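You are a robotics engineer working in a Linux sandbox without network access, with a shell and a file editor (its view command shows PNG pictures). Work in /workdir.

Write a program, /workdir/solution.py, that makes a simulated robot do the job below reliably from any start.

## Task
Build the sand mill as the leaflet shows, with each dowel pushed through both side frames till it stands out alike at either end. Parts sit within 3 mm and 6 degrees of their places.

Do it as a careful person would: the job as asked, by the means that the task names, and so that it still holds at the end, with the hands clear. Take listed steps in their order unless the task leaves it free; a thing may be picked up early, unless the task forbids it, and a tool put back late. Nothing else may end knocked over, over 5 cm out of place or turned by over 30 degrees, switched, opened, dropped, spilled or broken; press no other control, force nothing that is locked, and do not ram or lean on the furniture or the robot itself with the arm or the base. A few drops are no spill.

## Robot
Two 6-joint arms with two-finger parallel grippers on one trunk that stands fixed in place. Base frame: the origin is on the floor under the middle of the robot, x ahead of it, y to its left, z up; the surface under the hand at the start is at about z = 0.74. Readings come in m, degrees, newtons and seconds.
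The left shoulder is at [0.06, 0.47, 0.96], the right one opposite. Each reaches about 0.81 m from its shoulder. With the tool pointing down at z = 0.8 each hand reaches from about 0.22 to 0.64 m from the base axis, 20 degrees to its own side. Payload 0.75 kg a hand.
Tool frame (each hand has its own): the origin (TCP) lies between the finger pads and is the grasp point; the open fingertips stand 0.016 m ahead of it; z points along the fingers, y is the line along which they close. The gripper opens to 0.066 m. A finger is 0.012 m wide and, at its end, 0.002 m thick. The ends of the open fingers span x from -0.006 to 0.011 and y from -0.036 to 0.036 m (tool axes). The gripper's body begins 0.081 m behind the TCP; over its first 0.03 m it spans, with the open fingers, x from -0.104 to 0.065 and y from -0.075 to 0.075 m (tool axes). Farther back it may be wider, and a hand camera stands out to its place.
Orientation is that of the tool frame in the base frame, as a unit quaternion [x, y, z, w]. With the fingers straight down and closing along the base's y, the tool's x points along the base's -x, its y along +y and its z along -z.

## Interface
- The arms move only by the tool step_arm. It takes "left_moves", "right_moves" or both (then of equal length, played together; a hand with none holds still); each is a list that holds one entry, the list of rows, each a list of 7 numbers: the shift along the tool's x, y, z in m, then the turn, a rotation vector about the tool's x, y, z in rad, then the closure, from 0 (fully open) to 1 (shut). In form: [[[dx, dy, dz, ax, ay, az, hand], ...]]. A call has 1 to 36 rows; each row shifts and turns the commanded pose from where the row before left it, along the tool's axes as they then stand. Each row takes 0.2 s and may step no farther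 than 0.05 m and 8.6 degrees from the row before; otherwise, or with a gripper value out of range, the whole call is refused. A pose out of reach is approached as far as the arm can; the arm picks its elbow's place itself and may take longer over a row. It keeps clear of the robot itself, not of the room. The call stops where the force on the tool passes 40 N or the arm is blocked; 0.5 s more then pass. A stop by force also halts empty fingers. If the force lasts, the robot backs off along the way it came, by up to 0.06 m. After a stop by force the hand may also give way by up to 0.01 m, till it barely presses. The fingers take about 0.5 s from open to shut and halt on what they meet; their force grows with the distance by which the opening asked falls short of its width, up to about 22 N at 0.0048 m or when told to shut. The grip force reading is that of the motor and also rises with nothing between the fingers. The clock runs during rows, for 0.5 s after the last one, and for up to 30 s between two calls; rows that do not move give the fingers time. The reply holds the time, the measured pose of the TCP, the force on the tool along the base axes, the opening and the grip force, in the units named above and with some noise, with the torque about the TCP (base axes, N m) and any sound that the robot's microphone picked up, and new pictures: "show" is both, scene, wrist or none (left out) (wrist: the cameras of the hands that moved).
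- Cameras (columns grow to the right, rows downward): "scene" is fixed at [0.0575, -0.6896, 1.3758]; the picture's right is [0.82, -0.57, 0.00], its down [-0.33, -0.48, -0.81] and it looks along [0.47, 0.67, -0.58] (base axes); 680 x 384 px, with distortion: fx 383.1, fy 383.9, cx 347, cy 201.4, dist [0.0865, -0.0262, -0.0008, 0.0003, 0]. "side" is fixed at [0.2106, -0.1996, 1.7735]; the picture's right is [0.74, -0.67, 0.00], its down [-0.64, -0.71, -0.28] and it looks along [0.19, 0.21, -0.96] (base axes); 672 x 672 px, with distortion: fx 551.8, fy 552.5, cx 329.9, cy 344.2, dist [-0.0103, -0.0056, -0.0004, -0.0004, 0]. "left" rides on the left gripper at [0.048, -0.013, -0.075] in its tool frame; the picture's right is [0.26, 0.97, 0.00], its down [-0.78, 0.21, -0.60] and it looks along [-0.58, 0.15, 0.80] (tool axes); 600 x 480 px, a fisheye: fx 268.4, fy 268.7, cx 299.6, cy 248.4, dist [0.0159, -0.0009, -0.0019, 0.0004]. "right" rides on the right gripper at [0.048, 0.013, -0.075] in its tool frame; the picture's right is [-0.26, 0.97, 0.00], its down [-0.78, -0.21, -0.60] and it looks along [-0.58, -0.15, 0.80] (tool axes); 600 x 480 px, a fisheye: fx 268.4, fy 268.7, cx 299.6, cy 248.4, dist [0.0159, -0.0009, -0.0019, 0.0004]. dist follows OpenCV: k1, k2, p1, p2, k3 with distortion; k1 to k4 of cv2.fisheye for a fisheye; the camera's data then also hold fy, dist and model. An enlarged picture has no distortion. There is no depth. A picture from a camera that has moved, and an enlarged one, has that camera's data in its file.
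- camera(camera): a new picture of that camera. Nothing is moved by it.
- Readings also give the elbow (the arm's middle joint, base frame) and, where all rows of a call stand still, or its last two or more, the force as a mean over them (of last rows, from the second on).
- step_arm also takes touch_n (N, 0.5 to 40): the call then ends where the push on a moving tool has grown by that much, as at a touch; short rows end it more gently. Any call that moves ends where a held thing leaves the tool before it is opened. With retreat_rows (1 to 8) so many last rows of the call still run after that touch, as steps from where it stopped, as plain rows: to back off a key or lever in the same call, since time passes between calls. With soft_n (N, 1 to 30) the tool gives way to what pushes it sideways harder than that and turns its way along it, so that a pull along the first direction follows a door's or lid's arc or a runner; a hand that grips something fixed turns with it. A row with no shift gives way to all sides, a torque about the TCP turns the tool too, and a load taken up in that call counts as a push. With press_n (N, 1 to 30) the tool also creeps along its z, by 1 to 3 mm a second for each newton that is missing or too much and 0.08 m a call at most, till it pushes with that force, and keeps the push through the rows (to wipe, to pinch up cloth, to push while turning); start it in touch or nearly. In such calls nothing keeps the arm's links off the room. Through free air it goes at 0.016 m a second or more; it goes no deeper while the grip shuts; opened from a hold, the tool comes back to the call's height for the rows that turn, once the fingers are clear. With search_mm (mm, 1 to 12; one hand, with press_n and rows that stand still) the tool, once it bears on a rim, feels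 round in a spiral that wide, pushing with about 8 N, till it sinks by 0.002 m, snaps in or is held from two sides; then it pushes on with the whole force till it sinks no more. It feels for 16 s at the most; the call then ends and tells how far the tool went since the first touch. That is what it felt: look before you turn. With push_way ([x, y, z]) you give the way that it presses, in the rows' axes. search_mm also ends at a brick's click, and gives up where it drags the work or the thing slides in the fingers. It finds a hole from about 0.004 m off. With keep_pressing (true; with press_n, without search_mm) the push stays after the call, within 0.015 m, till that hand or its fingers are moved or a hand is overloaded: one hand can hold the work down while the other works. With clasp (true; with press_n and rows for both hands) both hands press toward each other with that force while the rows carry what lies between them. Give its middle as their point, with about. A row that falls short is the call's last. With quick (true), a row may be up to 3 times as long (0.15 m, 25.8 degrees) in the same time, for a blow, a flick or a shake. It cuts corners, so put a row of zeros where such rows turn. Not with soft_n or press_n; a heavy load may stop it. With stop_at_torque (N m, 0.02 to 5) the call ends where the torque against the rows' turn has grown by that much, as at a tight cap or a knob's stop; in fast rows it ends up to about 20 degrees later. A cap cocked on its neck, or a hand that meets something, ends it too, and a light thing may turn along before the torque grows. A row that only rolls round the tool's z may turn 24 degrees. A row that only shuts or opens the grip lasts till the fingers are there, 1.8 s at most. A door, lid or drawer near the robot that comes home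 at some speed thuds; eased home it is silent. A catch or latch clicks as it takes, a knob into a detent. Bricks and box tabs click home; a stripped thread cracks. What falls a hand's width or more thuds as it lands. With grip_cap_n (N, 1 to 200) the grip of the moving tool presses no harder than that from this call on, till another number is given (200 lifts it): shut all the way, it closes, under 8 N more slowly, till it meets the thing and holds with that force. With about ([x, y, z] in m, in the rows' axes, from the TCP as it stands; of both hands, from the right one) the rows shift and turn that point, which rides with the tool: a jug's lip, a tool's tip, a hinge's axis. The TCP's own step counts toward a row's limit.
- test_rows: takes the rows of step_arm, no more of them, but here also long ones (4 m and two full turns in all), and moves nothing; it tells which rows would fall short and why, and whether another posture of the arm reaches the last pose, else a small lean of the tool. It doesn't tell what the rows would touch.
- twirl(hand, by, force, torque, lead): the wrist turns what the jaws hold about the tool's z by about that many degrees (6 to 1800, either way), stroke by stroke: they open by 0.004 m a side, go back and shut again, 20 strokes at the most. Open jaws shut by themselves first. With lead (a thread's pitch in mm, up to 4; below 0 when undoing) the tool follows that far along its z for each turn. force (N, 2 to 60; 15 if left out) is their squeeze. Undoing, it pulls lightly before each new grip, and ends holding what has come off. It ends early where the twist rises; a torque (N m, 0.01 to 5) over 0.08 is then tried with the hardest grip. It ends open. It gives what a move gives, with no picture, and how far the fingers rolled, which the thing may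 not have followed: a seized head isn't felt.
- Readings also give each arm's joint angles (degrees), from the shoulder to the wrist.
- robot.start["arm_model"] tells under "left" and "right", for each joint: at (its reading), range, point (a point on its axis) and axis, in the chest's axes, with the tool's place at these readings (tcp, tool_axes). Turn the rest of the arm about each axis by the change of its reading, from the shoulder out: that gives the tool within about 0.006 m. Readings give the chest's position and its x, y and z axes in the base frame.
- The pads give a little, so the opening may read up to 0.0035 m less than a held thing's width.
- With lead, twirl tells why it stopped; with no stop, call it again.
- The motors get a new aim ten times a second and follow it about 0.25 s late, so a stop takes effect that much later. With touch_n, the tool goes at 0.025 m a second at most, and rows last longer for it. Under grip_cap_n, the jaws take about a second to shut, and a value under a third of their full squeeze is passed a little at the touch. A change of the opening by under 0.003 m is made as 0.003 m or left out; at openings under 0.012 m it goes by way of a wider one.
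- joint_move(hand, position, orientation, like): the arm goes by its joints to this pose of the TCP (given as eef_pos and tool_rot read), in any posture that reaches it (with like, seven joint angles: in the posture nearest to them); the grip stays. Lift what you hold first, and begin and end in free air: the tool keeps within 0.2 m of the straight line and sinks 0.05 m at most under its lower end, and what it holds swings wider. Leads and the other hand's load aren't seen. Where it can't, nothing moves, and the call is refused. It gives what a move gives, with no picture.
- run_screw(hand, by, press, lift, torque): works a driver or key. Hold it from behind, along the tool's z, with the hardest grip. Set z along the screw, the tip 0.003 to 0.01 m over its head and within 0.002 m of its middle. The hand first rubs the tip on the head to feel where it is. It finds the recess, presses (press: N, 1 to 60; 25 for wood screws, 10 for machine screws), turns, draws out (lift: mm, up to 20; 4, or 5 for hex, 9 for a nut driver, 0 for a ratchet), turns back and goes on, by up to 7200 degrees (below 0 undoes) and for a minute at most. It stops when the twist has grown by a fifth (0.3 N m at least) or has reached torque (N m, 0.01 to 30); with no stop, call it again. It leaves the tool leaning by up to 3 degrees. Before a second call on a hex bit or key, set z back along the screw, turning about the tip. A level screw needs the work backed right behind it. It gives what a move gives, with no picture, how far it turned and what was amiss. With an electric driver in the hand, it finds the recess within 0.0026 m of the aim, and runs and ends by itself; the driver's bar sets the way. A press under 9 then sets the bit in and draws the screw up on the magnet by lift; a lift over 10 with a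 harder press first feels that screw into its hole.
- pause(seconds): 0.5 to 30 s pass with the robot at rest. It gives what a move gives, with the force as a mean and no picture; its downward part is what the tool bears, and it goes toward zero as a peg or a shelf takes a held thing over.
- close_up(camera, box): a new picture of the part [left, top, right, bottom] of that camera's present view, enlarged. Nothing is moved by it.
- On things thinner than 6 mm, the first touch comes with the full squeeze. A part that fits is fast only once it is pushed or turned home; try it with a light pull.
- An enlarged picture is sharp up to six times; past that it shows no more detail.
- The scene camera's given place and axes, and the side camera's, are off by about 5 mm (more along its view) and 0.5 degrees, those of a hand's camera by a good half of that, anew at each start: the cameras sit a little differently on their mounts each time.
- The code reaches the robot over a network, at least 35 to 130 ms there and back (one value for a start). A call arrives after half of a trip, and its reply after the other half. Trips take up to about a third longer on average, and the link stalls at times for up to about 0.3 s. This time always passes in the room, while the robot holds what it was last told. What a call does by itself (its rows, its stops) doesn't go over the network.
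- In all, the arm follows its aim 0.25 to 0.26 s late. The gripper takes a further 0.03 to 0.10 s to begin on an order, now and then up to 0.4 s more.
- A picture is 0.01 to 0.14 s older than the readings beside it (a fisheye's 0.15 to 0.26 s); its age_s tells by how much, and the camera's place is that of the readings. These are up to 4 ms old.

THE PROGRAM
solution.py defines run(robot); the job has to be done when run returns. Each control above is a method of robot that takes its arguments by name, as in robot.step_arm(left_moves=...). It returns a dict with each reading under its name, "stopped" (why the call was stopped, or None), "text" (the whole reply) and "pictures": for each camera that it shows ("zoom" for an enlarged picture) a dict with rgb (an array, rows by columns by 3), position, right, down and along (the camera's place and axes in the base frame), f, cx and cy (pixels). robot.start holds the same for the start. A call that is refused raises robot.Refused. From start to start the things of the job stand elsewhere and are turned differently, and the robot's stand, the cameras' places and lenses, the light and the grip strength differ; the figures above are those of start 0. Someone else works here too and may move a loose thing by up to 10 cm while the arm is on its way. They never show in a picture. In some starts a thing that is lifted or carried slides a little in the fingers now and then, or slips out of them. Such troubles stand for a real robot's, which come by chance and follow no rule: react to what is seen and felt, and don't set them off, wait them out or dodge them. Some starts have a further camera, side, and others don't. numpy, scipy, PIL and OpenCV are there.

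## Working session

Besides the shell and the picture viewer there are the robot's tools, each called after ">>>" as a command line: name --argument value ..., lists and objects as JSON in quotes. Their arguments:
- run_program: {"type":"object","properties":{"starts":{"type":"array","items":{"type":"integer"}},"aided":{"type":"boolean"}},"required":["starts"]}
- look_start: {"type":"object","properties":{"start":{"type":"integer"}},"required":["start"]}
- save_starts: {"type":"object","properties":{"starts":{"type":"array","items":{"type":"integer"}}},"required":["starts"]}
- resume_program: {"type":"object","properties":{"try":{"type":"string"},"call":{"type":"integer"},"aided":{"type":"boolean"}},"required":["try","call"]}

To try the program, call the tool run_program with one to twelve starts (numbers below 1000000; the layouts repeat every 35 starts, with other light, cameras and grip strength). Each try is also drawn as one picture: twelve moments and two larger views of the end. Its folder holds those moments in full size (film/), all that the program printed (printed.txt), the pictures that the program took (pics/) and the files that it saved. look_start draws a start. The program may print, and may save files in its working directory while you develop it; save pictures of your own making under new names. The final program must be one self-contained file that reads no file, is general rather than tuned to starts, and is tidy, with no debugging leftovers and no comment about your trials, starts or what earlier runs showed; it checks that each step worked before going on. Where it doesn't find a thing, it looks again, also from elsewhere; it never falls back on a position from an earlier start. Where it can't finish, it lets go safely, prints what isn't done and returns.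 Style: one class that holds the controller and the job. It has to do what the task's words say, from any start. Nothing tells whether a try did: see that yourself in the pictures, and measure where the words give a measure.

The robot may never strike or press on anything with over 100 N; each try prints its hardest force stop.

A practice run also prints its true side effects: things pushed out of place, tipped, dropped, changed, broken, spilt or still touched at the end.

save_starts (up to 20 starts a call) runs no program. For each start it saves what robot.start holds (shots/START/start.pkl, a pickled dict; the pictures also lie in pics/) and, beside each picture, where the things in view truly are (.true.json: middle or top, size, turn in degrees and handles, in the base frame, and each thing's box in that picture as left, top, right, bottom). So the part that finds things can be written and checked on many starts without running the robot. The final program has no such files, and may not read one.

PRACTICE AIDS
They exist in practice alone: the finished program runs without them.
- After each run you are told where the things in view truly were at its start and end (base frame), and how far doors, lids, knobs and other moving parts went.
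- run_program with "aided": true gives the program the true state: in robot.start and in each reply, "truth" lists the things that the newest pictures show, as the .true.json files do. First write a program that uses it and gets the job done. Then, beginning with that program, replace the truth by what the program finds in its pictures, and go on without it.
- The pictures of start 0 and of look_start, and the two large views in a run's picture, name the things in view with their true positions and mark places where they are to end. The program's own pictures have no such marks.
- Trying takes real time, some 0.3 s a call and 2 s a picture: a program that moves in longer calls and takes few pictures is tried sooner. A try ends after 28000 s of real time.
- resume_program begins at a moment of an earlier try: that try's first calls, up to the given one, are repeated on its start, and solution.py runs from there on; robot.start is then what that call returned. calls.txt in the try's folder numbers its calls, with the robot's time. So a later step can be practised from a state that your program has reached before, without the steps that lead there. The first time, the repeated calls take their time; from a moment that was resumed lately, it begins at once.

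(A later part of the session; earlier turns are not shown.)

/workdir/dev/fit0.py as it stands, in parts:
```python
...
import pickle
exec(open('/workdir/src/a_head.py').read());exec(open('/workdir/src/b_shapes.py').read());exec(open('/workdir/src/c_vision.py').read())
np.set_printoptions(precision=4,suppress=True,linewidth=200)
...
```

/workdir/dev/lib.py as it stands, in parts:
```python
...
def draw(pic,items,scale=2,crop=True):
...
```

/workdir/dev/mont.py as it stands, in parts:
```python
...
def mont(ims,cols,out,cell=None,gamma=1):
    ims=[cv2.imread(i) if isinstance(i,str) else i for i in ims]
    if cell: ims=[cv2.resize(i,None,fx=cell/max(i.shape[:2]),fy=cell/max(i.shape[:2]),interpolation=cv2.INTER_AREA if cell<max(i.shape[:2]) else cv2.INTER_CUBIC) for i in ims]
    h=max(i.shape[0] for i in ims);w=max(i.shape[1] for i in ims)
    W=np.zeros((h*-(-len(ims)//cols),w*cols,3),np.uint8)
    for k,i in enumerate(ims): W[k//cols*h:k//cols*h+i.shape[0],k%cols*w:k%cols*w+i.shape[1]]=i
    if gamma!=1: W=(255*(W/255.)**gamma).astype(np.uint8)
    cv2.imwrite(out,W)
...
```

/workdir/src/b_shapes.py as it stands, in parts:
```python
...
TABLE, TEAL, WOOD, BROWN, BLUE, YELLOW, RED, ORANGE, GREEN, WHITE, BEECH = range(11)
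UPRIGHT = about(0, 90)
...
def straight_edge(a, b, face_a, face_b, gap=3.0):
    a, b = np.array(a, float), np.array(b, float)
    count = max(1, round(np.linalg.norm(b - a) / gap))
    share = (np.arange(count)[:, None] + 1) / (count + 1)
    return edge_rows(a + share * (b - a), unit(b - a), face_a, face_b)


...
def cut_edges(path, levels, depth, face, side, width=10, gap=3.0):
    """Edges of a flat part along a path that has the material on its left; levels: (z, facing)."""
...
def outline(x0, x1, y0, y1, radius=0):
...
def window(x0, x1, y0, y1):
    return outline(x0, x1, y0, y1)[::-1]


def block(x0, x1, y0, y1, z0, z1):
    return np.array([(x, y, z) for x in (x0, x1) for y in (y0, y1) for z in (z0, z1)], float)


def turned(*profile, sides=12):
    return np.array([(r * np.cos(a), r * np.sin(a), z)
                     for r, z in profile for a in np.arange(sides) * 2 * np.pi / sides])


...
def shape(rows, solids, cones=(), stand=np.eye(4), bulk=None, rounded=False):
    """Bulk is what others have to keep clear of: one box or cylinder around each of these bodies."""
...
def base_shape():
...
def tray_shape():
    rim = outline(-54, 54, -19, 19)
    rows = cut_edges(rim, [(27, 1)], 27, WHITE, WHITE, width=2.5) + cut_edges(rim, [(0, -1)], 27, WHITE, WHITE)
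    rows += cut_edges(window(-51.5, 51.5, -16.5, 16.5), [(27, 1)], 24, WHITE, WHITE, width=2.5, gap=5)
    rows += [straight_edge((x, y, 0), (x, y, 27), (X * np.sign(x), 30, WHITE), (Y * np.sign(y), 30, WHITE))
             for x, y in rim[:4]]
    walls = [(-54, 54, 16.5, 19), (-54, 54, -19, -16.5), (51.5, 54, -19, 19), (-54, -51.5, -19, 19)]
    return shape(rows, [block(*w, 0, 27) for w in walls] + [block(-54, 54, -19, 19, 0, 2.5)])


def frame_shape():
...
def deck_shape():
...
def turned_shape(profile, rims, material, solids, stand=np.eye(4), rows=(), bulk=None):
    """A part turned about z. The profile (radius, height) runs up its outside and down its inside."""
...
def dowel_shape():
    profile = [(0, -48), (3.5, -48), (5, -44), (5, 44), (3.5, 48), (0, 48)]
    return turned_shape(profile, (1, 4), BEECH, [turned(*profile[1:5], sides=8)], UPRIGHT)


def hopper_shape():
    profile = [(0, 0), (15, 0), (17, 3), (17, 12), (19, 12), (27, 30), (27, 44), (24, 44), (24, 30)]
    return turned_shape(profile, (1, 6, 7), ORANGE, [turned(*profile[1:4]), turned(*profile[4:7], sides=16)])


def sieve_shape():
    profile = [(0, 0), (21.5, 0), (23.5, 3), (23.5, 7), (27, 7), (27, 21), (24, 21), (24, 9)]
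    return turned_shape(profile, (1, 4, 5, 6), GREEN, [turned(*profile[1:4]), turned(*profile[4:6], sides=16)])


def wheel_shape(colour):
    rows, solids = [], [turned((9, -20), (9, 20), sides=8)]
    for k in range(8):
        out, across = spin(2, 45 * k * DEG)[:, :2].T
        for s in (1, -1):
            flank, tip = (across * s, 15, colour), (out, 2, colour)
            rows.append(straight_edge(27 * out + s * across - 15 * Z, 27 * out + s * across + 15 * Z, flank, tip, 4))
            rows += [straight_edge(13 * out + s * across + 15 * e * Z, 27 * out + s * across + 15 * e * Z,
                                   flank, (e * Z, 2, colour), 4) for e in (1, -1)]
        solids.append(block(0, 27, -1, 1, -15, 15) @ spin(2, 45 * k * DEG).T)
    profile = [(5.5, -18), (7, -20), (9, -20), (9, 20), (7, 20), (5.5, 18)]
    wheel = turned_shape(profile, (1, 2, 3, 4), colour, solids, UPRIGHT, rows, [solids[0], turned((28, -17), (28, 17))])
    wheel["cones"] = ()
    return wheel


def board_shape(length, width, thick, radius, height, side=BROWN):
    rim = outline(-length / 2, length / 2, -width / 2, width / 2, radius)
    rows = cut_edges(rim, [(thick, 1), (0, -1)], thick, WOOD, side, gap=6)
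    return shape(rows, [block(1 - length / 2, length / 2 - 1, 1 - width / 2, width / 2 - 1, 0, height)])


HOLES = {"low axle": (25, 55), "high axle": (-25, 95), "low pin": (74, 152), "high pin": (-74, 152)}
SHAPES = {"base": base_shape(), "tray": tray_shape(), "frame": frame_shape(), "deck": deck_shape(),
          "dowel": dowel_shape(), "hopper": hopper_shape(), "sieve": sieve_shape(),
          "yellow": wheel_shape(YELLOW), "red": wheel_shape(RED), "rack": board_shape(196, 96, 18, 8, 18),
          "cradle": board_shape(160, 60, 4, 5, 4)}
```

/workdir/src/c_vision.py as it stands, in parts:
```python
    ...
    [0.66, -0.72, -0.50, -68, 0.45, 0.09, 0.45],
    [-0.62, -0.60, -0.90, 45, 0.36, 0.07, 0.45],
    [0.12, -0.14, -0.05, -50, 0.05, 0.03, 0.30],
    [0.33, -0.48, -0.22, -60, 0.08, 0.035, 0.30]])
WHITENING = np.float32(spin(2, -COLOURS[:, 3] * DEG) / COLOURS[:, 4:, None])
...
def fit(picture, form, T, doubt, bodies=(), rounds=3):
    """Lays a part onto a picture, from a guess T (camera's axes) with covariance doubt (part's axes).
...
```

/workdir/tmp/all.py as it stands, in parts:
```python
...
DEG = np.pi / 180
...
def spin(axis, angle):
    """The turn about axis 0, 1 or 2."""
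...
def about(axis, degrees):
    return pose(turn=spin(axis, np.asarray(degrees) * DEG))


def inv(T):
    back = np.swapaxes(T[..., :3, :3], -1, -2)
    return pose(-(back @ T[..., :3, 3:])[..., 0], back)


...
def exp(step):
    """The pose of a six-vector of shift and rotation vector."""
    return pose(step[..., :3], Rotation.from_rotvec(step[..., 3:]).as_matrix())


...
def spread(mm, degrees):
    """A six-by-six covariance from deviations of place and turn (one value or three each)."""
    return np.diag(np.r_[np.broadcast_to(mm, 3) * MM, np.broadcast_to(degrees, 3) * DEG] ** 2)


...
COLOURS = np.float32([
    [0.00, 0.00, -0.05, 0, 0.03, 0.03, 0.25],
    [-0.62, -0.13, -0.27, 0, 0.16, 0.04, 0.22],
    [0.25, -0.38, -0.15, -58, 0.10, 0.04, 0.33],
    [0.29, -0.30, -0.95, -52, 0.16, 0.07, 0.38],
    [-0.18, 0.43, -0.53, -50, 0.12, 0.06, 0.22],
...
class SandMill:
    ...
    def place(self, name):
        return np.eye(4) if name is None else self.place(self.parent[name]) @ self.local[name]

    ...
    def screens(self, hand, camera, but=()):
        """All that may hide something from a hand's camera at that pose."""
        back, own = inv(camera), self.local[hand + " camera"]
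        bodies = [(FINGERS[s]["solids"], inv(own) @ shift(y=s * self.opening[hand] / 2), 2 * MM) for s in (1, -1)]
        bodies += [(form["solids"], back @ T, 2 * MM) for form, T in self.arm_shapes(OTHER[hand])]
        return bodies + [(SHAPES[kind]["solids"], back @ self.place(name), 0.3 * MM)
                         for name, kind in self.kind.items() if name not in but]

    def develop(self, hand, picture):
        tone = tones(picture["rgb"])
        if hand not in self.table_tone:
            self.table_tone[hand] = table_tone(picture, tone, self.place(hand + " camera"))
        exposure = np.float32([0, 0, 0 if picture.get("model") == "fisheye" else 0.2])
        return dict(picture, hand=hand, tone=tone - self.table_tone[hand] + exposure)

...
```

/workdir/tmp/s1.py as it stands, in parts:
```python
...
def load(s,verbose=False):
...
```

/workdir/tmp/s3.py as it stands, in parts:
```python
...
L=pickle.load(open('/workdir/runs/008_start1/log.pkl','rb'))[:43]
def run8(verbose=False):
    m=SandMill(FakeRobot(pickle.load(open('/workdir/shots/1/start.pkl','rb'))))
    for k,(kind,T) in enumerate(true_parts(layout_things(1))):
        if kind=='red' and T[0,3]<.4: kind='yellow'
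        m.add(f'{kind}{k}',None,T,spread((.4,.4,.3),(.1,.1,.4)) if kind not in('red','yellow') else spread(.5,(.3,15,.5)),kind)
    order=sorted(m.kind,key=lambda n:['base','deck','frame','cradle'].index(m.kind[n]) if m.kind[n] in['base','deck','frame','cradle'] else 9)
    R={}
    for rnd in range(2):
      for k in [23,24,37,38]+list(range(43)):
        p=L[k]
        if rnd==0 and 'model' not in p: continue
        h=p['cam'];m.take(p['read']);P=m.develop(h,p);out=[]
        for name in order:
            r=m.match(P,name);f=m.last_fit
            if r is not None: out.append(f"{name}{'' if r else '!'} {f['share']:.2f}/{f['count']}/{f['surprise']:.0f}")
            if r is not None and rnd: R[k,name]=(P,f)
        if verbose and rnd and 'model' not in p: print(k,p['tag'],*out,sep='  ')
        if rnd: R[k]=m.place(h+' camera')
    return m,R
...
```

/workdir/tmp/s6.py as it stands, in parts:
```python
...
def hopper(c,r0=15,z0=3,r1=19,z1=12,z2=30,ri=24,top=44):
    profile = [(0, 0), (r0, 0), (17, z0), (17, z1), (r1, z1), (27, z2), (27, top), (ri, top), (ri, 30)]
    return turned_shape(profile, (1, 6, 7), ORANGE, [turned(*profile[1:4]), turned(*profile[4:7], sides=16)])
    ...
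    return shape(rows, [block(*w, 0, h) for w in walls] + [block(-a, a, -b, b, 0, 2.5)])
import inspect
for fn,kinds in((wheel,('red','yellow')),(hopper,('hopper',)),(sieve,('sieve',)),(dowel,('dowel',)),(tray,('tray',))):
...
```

View /workdir/tmp/a.png

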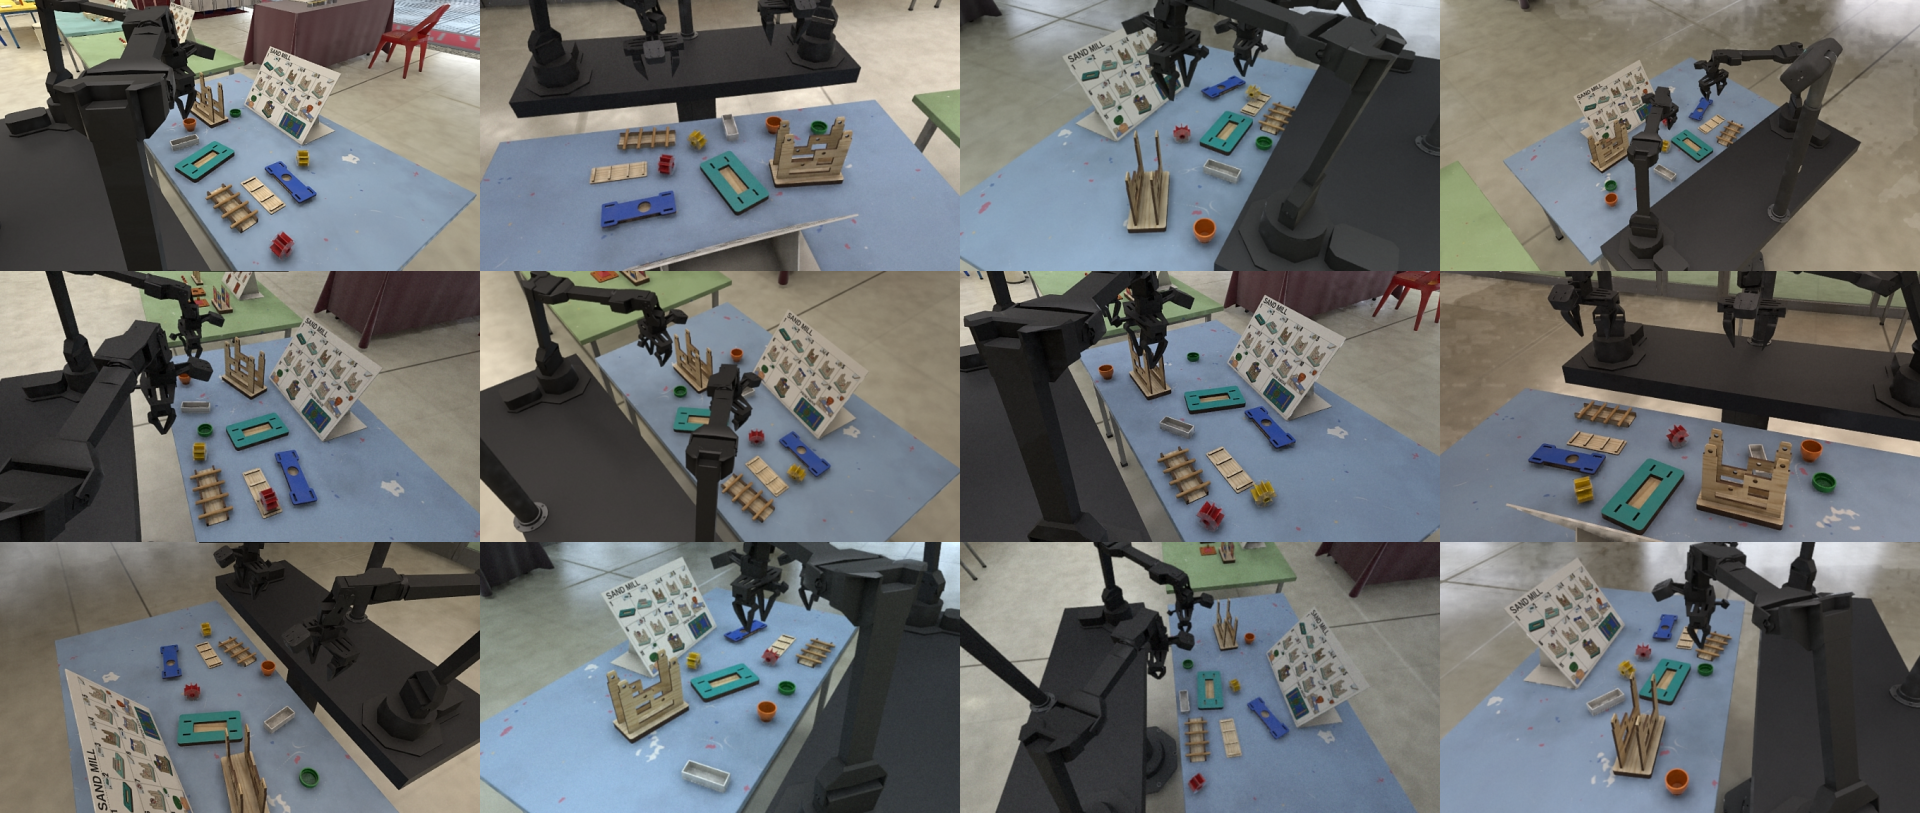

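```bash
cd /workdir
python3 - <<'E'
s=open('src/b_shapes.py').read()
a=s.index("def wheel_shape");
s=s[:a]+'''def wheel_shape(colour):
    """Eight paddles on a hub. The clear discs beside them hardly show in a picture."""
    rows, hub = [], turned((10, -20), (10, 20), sides=8)
    solids = [hub]
    for k in range(8):
        out, across = spin(2, 45 * k * DEG)[:, :2].T
        for s in (1, -1):
            flank, tip = (across * s, 15, colour), (out, 2, colour)
            inner, outer = 13 * out + 1.1 * s * across, 27.7 * out + 1.1 * s * across
            rows.append(straight_edge(outer - 17 * Z, outer + 17 * Z, flank, tip, 4))
            rows += [straight_edge(inner + 17 * e * Z, outer + 17 * e * Z, flank, (e * Z, 2, colour), 4) for e in (1, -1)]
        solids.append(block(0, 27.7, -1.1, 1.1, -17, 17) @ spin(2, 45 * k * DEG).T)
    profile = [(5.5, -18), (7, -20), (10, -20), (10, 20), (7, 20), (5.5, 18)]
    wheel = turned_shape(profile, (2, 3), colour, solids, UPRIGHT, rows, [hub, turned((28, -19), (28, 19))])
    return dict(wheel, cones=())


def board_shape(length, width, thick, radius, height):
    rim = outline(-length / 2, length / 2, -width / 2, width / 2, radius)
    rows = cut_edges(rim, [(thick, 1), (0, -1)], thick, WOOD, BROWN, gap=6)
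    return shape(rows, [block(1 - length / 2, length / 2 - 1, 1 - width / 2, width / 2 - 1, 0, thick)],
                 bulk=[block(-length / 2, length / 2, -width / 2, width / 2, 0, height)])


def rest_shape():
    """The dowels' rest: a board between two notched rails."""
    rails = [(-90, 90, 25, 31), (-90, 90, -31, -25)]
    rows = [straight_edge((-85, y, 4), (85, y, 4), (Z, 20, WOOD), (Z, 5, BROWN), 6) for y in (-25, 25)]
    return shape(rows, [block(-85, 85, -25, 25, 0, 4)] + [block(*rail, 0, 9) for rail in rails],
                 bulk=[block(-85, 85, -25, 25, 0, 4)] + [block(*rail, 0, 16) for rail in rails])


def leaflet_shape():
    rows = cut_edges(outline(0, 350, -206.5, 206.5), [(0, 1)], 1, WHITE, WHITE, width=20, gap=12)
    return shape(rows, [block(0, 350, -206, 206, -12, 0)], stand=about(1, -43))


HOLES = {"low axle": (25, 55), "high axle": (-25, 95), "low pin": (74, 152), "high pin": (-74, 152)}
SHAPES = {"base": base_shape(), "tray": tray_shape(), "frame": frame_shape(), "deck": deck_shape(),
          "dowel": dowel_shape(), "hopper": hopper_shape(), "sieve": sieve_shape(),
          "yellow": wheel_shape(YELLOW), "red": wheel_shape(RED), "rack": board_shape(196, 96, 18, 8, 18),
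          "cradle": board_shape(160, 60, 4, 5, 10), "rest": rest_shape(), "leaflet": leaflet_shape(),
          "prop": shape([], [block(-60, 60, -25, 25, 0, 11)])}
'''
s=s.replace('''    rows = cut_edges(rim, [(27, 1)], 27, WHITE, WHITE, width=2.5) + cut_edges(rim, [(0, -1)], 27, WHITE, WHITE)
    rows += cut_edges(window(-51.5, 51.5, -16.5, 16.5), [(27, 1)], 24, WHITE, WHITE, width=2.5, gap=5)''',
'''    rows = cut_edges(rim, [(26.5, 1)], 26, WHITE, WHITE, width=2.5) + cut_edges(rim, [(1, -1)], 26, WHITE, WHITE, gap=6)
    rows += cut_edges(window(-51.4, 51.4, -16.4, 16.4), [(26.5, 1)], 24, WHITE, WHITE, width=2.5, gap=5)''')
s=s.replace("(5, -44), (5, 44)","(5, -45), (5, 45)")
open('src/b_shapes.py','w').write(s)
E
cat > tmp/s9.py <<'E'
exec(open('/workdir/tmp/s3.py').read().split("if __name__")[0])
m,R=run8(True)
ims=[]
def crop(k,kinds,box,sc):
    im=draw(L[k],[(SHAPES[m.kind[n]],inv(R[k])@m.place(n),m.screens(L[k]['cam'],R[k],[n])[7:]) for n in m.kind if m.kind[n] in kinds],sc,False);x,y,w=box;return im[y*sc:(y+w)*sc,x*sc:(x+w)*sc]
ims=[crop(14,['hopper'],(130,0,480),2),crop(32,['rest'],(40,140,500),2),crop(35,['rest'],(60,0,500),2),crop(33,['rest','dowel'],(0,0,600),2),crop(36,['rest','dowel'],(0,0,600),2),crop(28,['red'],(50,50,500),2)]
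mont(ims,3,'/workdir/tmp/a.png',620)
E
python3 tmp/s9.py | tail -15
```

```text
16  sieve  sieve12 0.51/81/6
18  sieve  sieve12 0.75/126/11
20  tray  tray1 0.89/154/5
22  tray  tray1 0.83/154/6  yellow4 0.77/48/13
24  base  base0 0.95/296/3  deck10 0.95/102/5  red5 0.74/53/5
26  yellow  yellow4 0.68/110/24
28  red  base0! 0.85/57/37  red5 0.73/177/24
30  red  red5 0.74/127/16
32  dowels  dowel6 0.76/111/8  dowel7 0.80/111/4  dowel8 0.79/111/0  dowel9 0.74/111/0
33  dowels  dowel7 0.78/67/2  dowel8 0.74/66/0
35  dowels  base0 0.81/155/11  cradle14 0.93/32/1  tray1 0.78/86/7  yellow4 0.67/134/4  red5 0.76/178/3  dowel6 0.63/112/1  dowel7 0.59/112/0  dowel8 0.59/111/1  dowel9 0.65/112/1  hopper11 0.98/32/4
36  dowels  dowel6 0.59/55/0  dowel7 0.63/85/3  dowel8 0.67/70/0
38  deck  deck10 0.79/279/4
40  deck  deck10 0.82/281/6
42  cradle  cradle14 0.93/78/6  dowel8 0.61/21/3  dowel9 0.68/27/3
```

View /workdir/tmp/a.png

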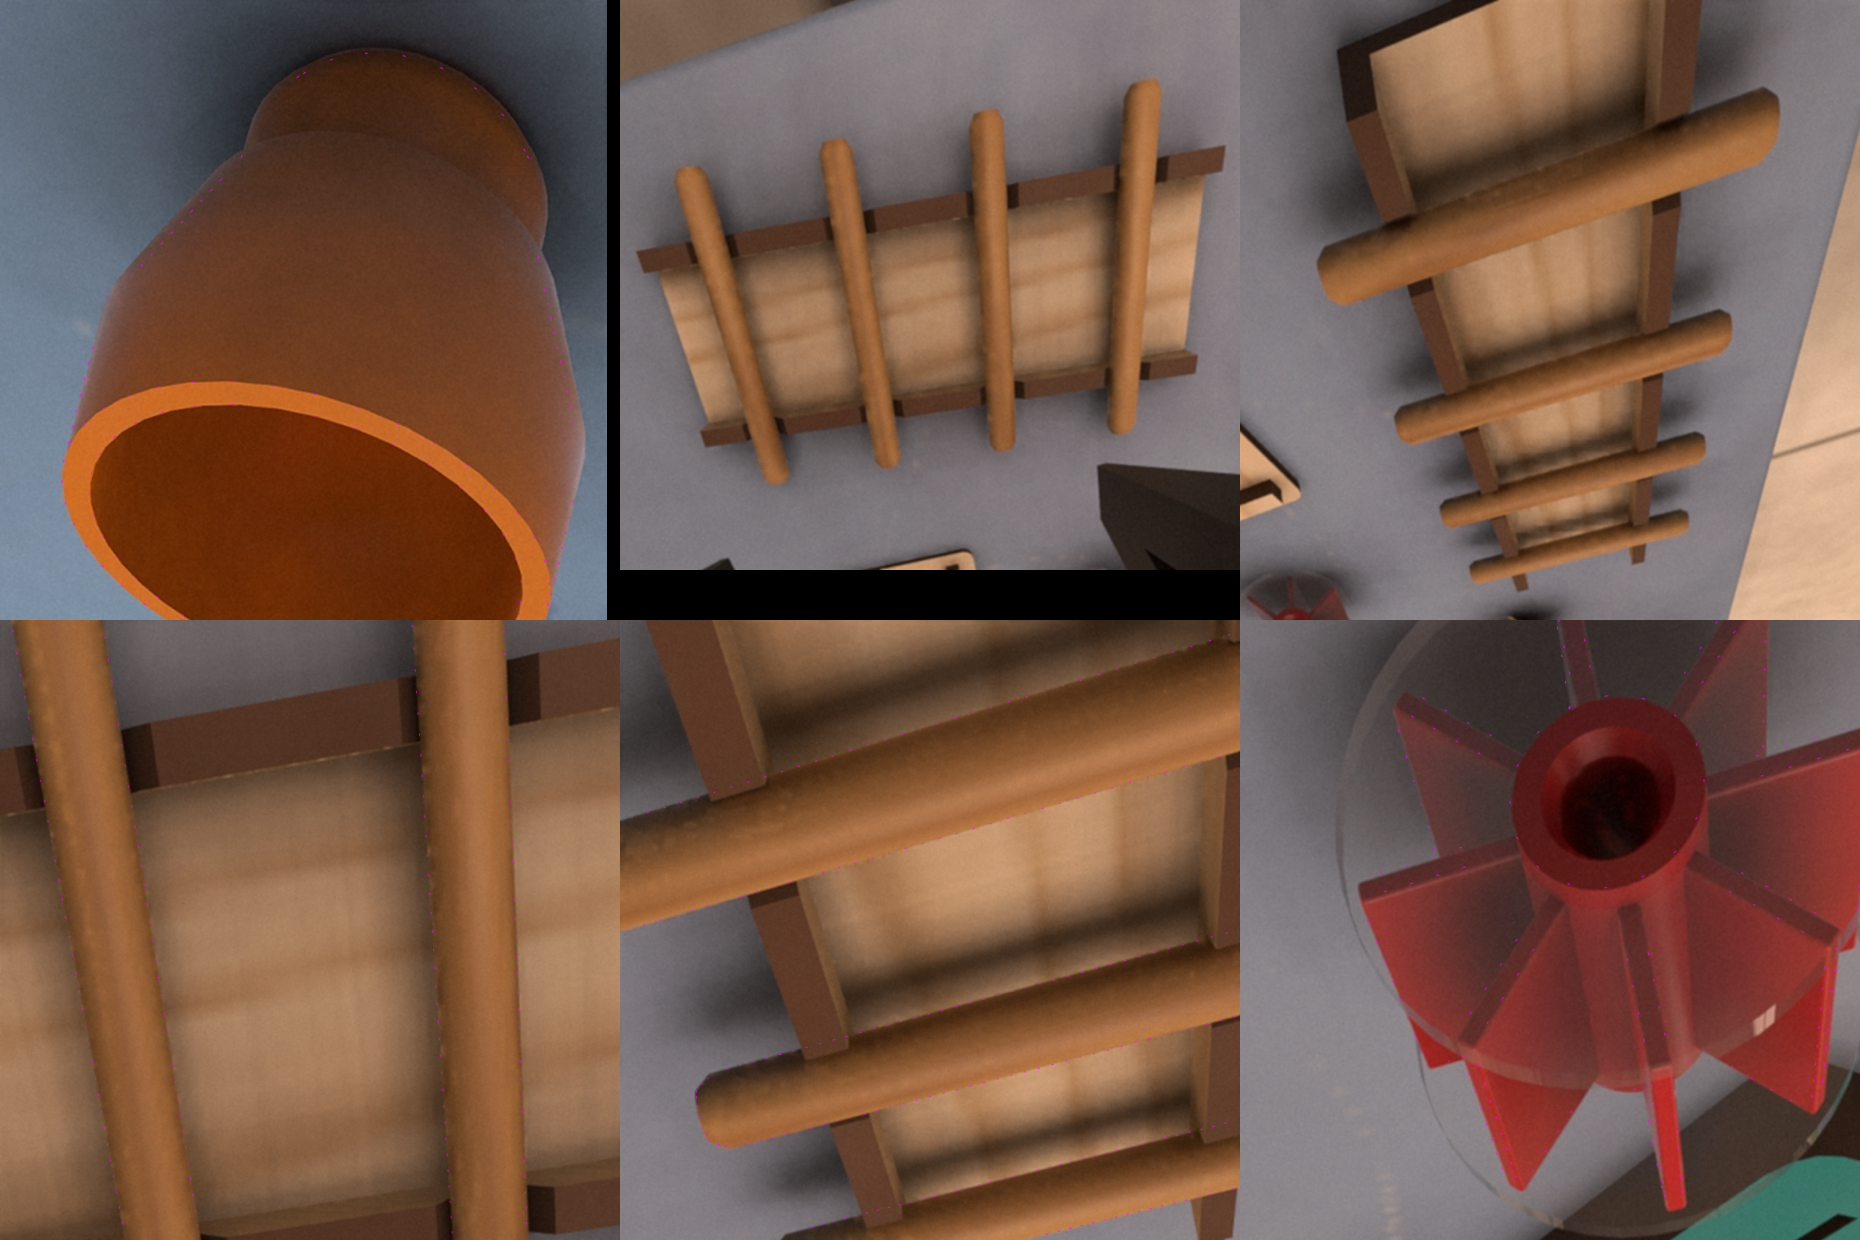

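```bash
cd /workdir && python3 - <<'E'
s=open('src/b_shapes.py').read()
s=s.replace('''    rows = [straight_edge((-85, y, 4), (85, y, 4), (Z, 20, WOOD), (Z, 5, BROWN), 6) for y in (-25, 25)]
''','''    tops = [outline(max(x - 14, -90), min(x + 14, 90), y - 3, y + 3) for x in range(-88, 89, 44) for y in (-28, 28)]
    rows = [row for top in tops for row in cut_edges(top, [(16, 1)], 12, BROWN, WOOD, 6, 5)[::2]]
    rows += [straight_edge((x, -25, 4), (x, 25, 4), (Z, 20, WOOD), (X * np.sign(x), 4, BROWN), 6) for x in (-88, 88)]
''').replace("block(-85, 85, -25, 25, 0, 4)","block(-88, 88, -25, 25, 0, 4)")
open('src/b_shapes.py','w').write(s)
s=open('src/c_vision.py').read()
s=s.replace("[0.33, -0.48, -0.22, -60, 0.08, 0.035, 0.30]","[0.34, -0.49, -0.28, -60, 0.09, 0.04, 0.38]").replace("[-0.62, -0.60, -0.90, 45, 0.36, 0.07, 0.45]","[-0.62, -0.62, -0.80, 45, 0.36, 0.10, 0.50]")
open('src/c_vision.py','w').write(s)
E
cat > tmp/s10.py <<'E'
exec(open('/workdir/tmp/s3.py').read().split("if __name__")[0])
m,R=run8()
src=open('/workdir/tmp/s6.py').read();exec(src[src.index('def wheel'):src.index('import inspect')])
P,f=R[14,'hopper11'];res=[]
for r1 in(17.5,18,19,20,21):
  for z1 in(10,11,12,13):
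    for z2 in(24,25,26,27,28,29,30,32):
        g=fit(P,hopper(0,r1=r1,z1=z1,z2=z2),f['pose'],spread(.1,.1),rounds=1);res.append((round(np.mean(g['found']*np.exp(-.5*(g['miss']/.6)**2)),3),r1,z1,z2))
print(sorted(res)[-6:])
print([(k,round(v[1]['share'],2),v[1]['count'],round(v[1]['surprise'])) for k,v in R.items() if isinstance(k,tuple) and k[1].startswith('rest')])
def rest(a=90,h=16,yo=31,yi=25,n=14,b=88,t=4):
    tops = [outline(max(x - n, -a), min(x + n, a), *sorted((s*yi,s*yo))) for x in range(-88, 89, 44) for s in (-1, 1)]
    rows = [row for top in tops for row in cut_edges(top, [(h, 1)], 12, BROWN, WOOD, 6, 5)]
    rows += [straight_edge((x, -25, t), (x, 25, t), (Z, 20, WOOD), (X * np.sign(x), 4, BROWN), 6) for x in (-b, b)]
    return shape(rows,[block(-85, 85, -25, 25, 0, 3)])
import inspect
Pm={k:v.default for k,v in inspect.signature(rest).parameters.items()};name=[n for n in m.kind if n.startswith('rest')][0]
def cost(Pm):
    sh=rest(**Pm);tot=[]
    for k in(32,35,33):
        p=m.develop('right',L[k]);g=fit(p,sh,inv(R[k])@m.place(name),spread(.2,.2),m.screens('right',R[k],[name])[7:],rounds=1);tot.append(np.mean(g['found']*np.exp(-.5*(g['miss']/.6)**2)))
    return np.mean(tot)
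for rep in range(2):
  for k in Pm:
    c=[(cost({**Pm,k:Pm[k]+d}),Pm[k]+d) for d in np.arange(-3,3.1,.5) if k!='t' or Pm[k]+d>0];Pm[k]=max(c)[1]
print(max(c),Pm)
E
python3 tmp/s10.py
```

```text
[(np.float64(0.705), 19, 10, 27), (np.float64(0.705), 20, 12, 27), (np.float64(0.706), 20, 13, 27), (np.float64(0.71), 20, 12, 28), (np.float64(0.721), 21, 13, 28), (np.float64(0.74), 20, 11, 28)]
[((23, 'rest13'), np.float64(0.73), 79, 0), ((7, 'rest13'), np.float64(0.51), 40, 1), ((13, 'rest13'), np.float64(0.54), 47, 0), ((19, 'rest13'), np.float64(0.71), 104, 0), ((21, 'rest13'), np.float64(0.49), 76, 2), ((25, 'rest13'), np.float64(0.9), 24, 0), ((27, 'rest13'), np.float64(0.63), 32, 0), ((29, 'rest13'), np.float64(0.71), 38, 1), ((31, 'rest13'), np.float64(0.65), 112, 1), ((32, 'rest13'), np.float64(0.76), 112, 5), ((33, 'rest13'), np.float64(0.86), 23, 1), ((34, 'rest13'), np.float64(0.7), 92, 0), ((35, 'rest13'), np.float64(0.7), 102, 1), ((36, 'rest13'), np.float64(0.79), 52, 2)]
(np.float64(0.7216028005606786), np.float64(4.0)) {'a': np.float64(88.0), 'h': np.float64(16.0), 'yo': np.float64(31.0), 'yi': np.float64(25.0), 'n': np.float64(19.5), 'b': np.float64(88.0), 't': np.float64(4.0)}
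```

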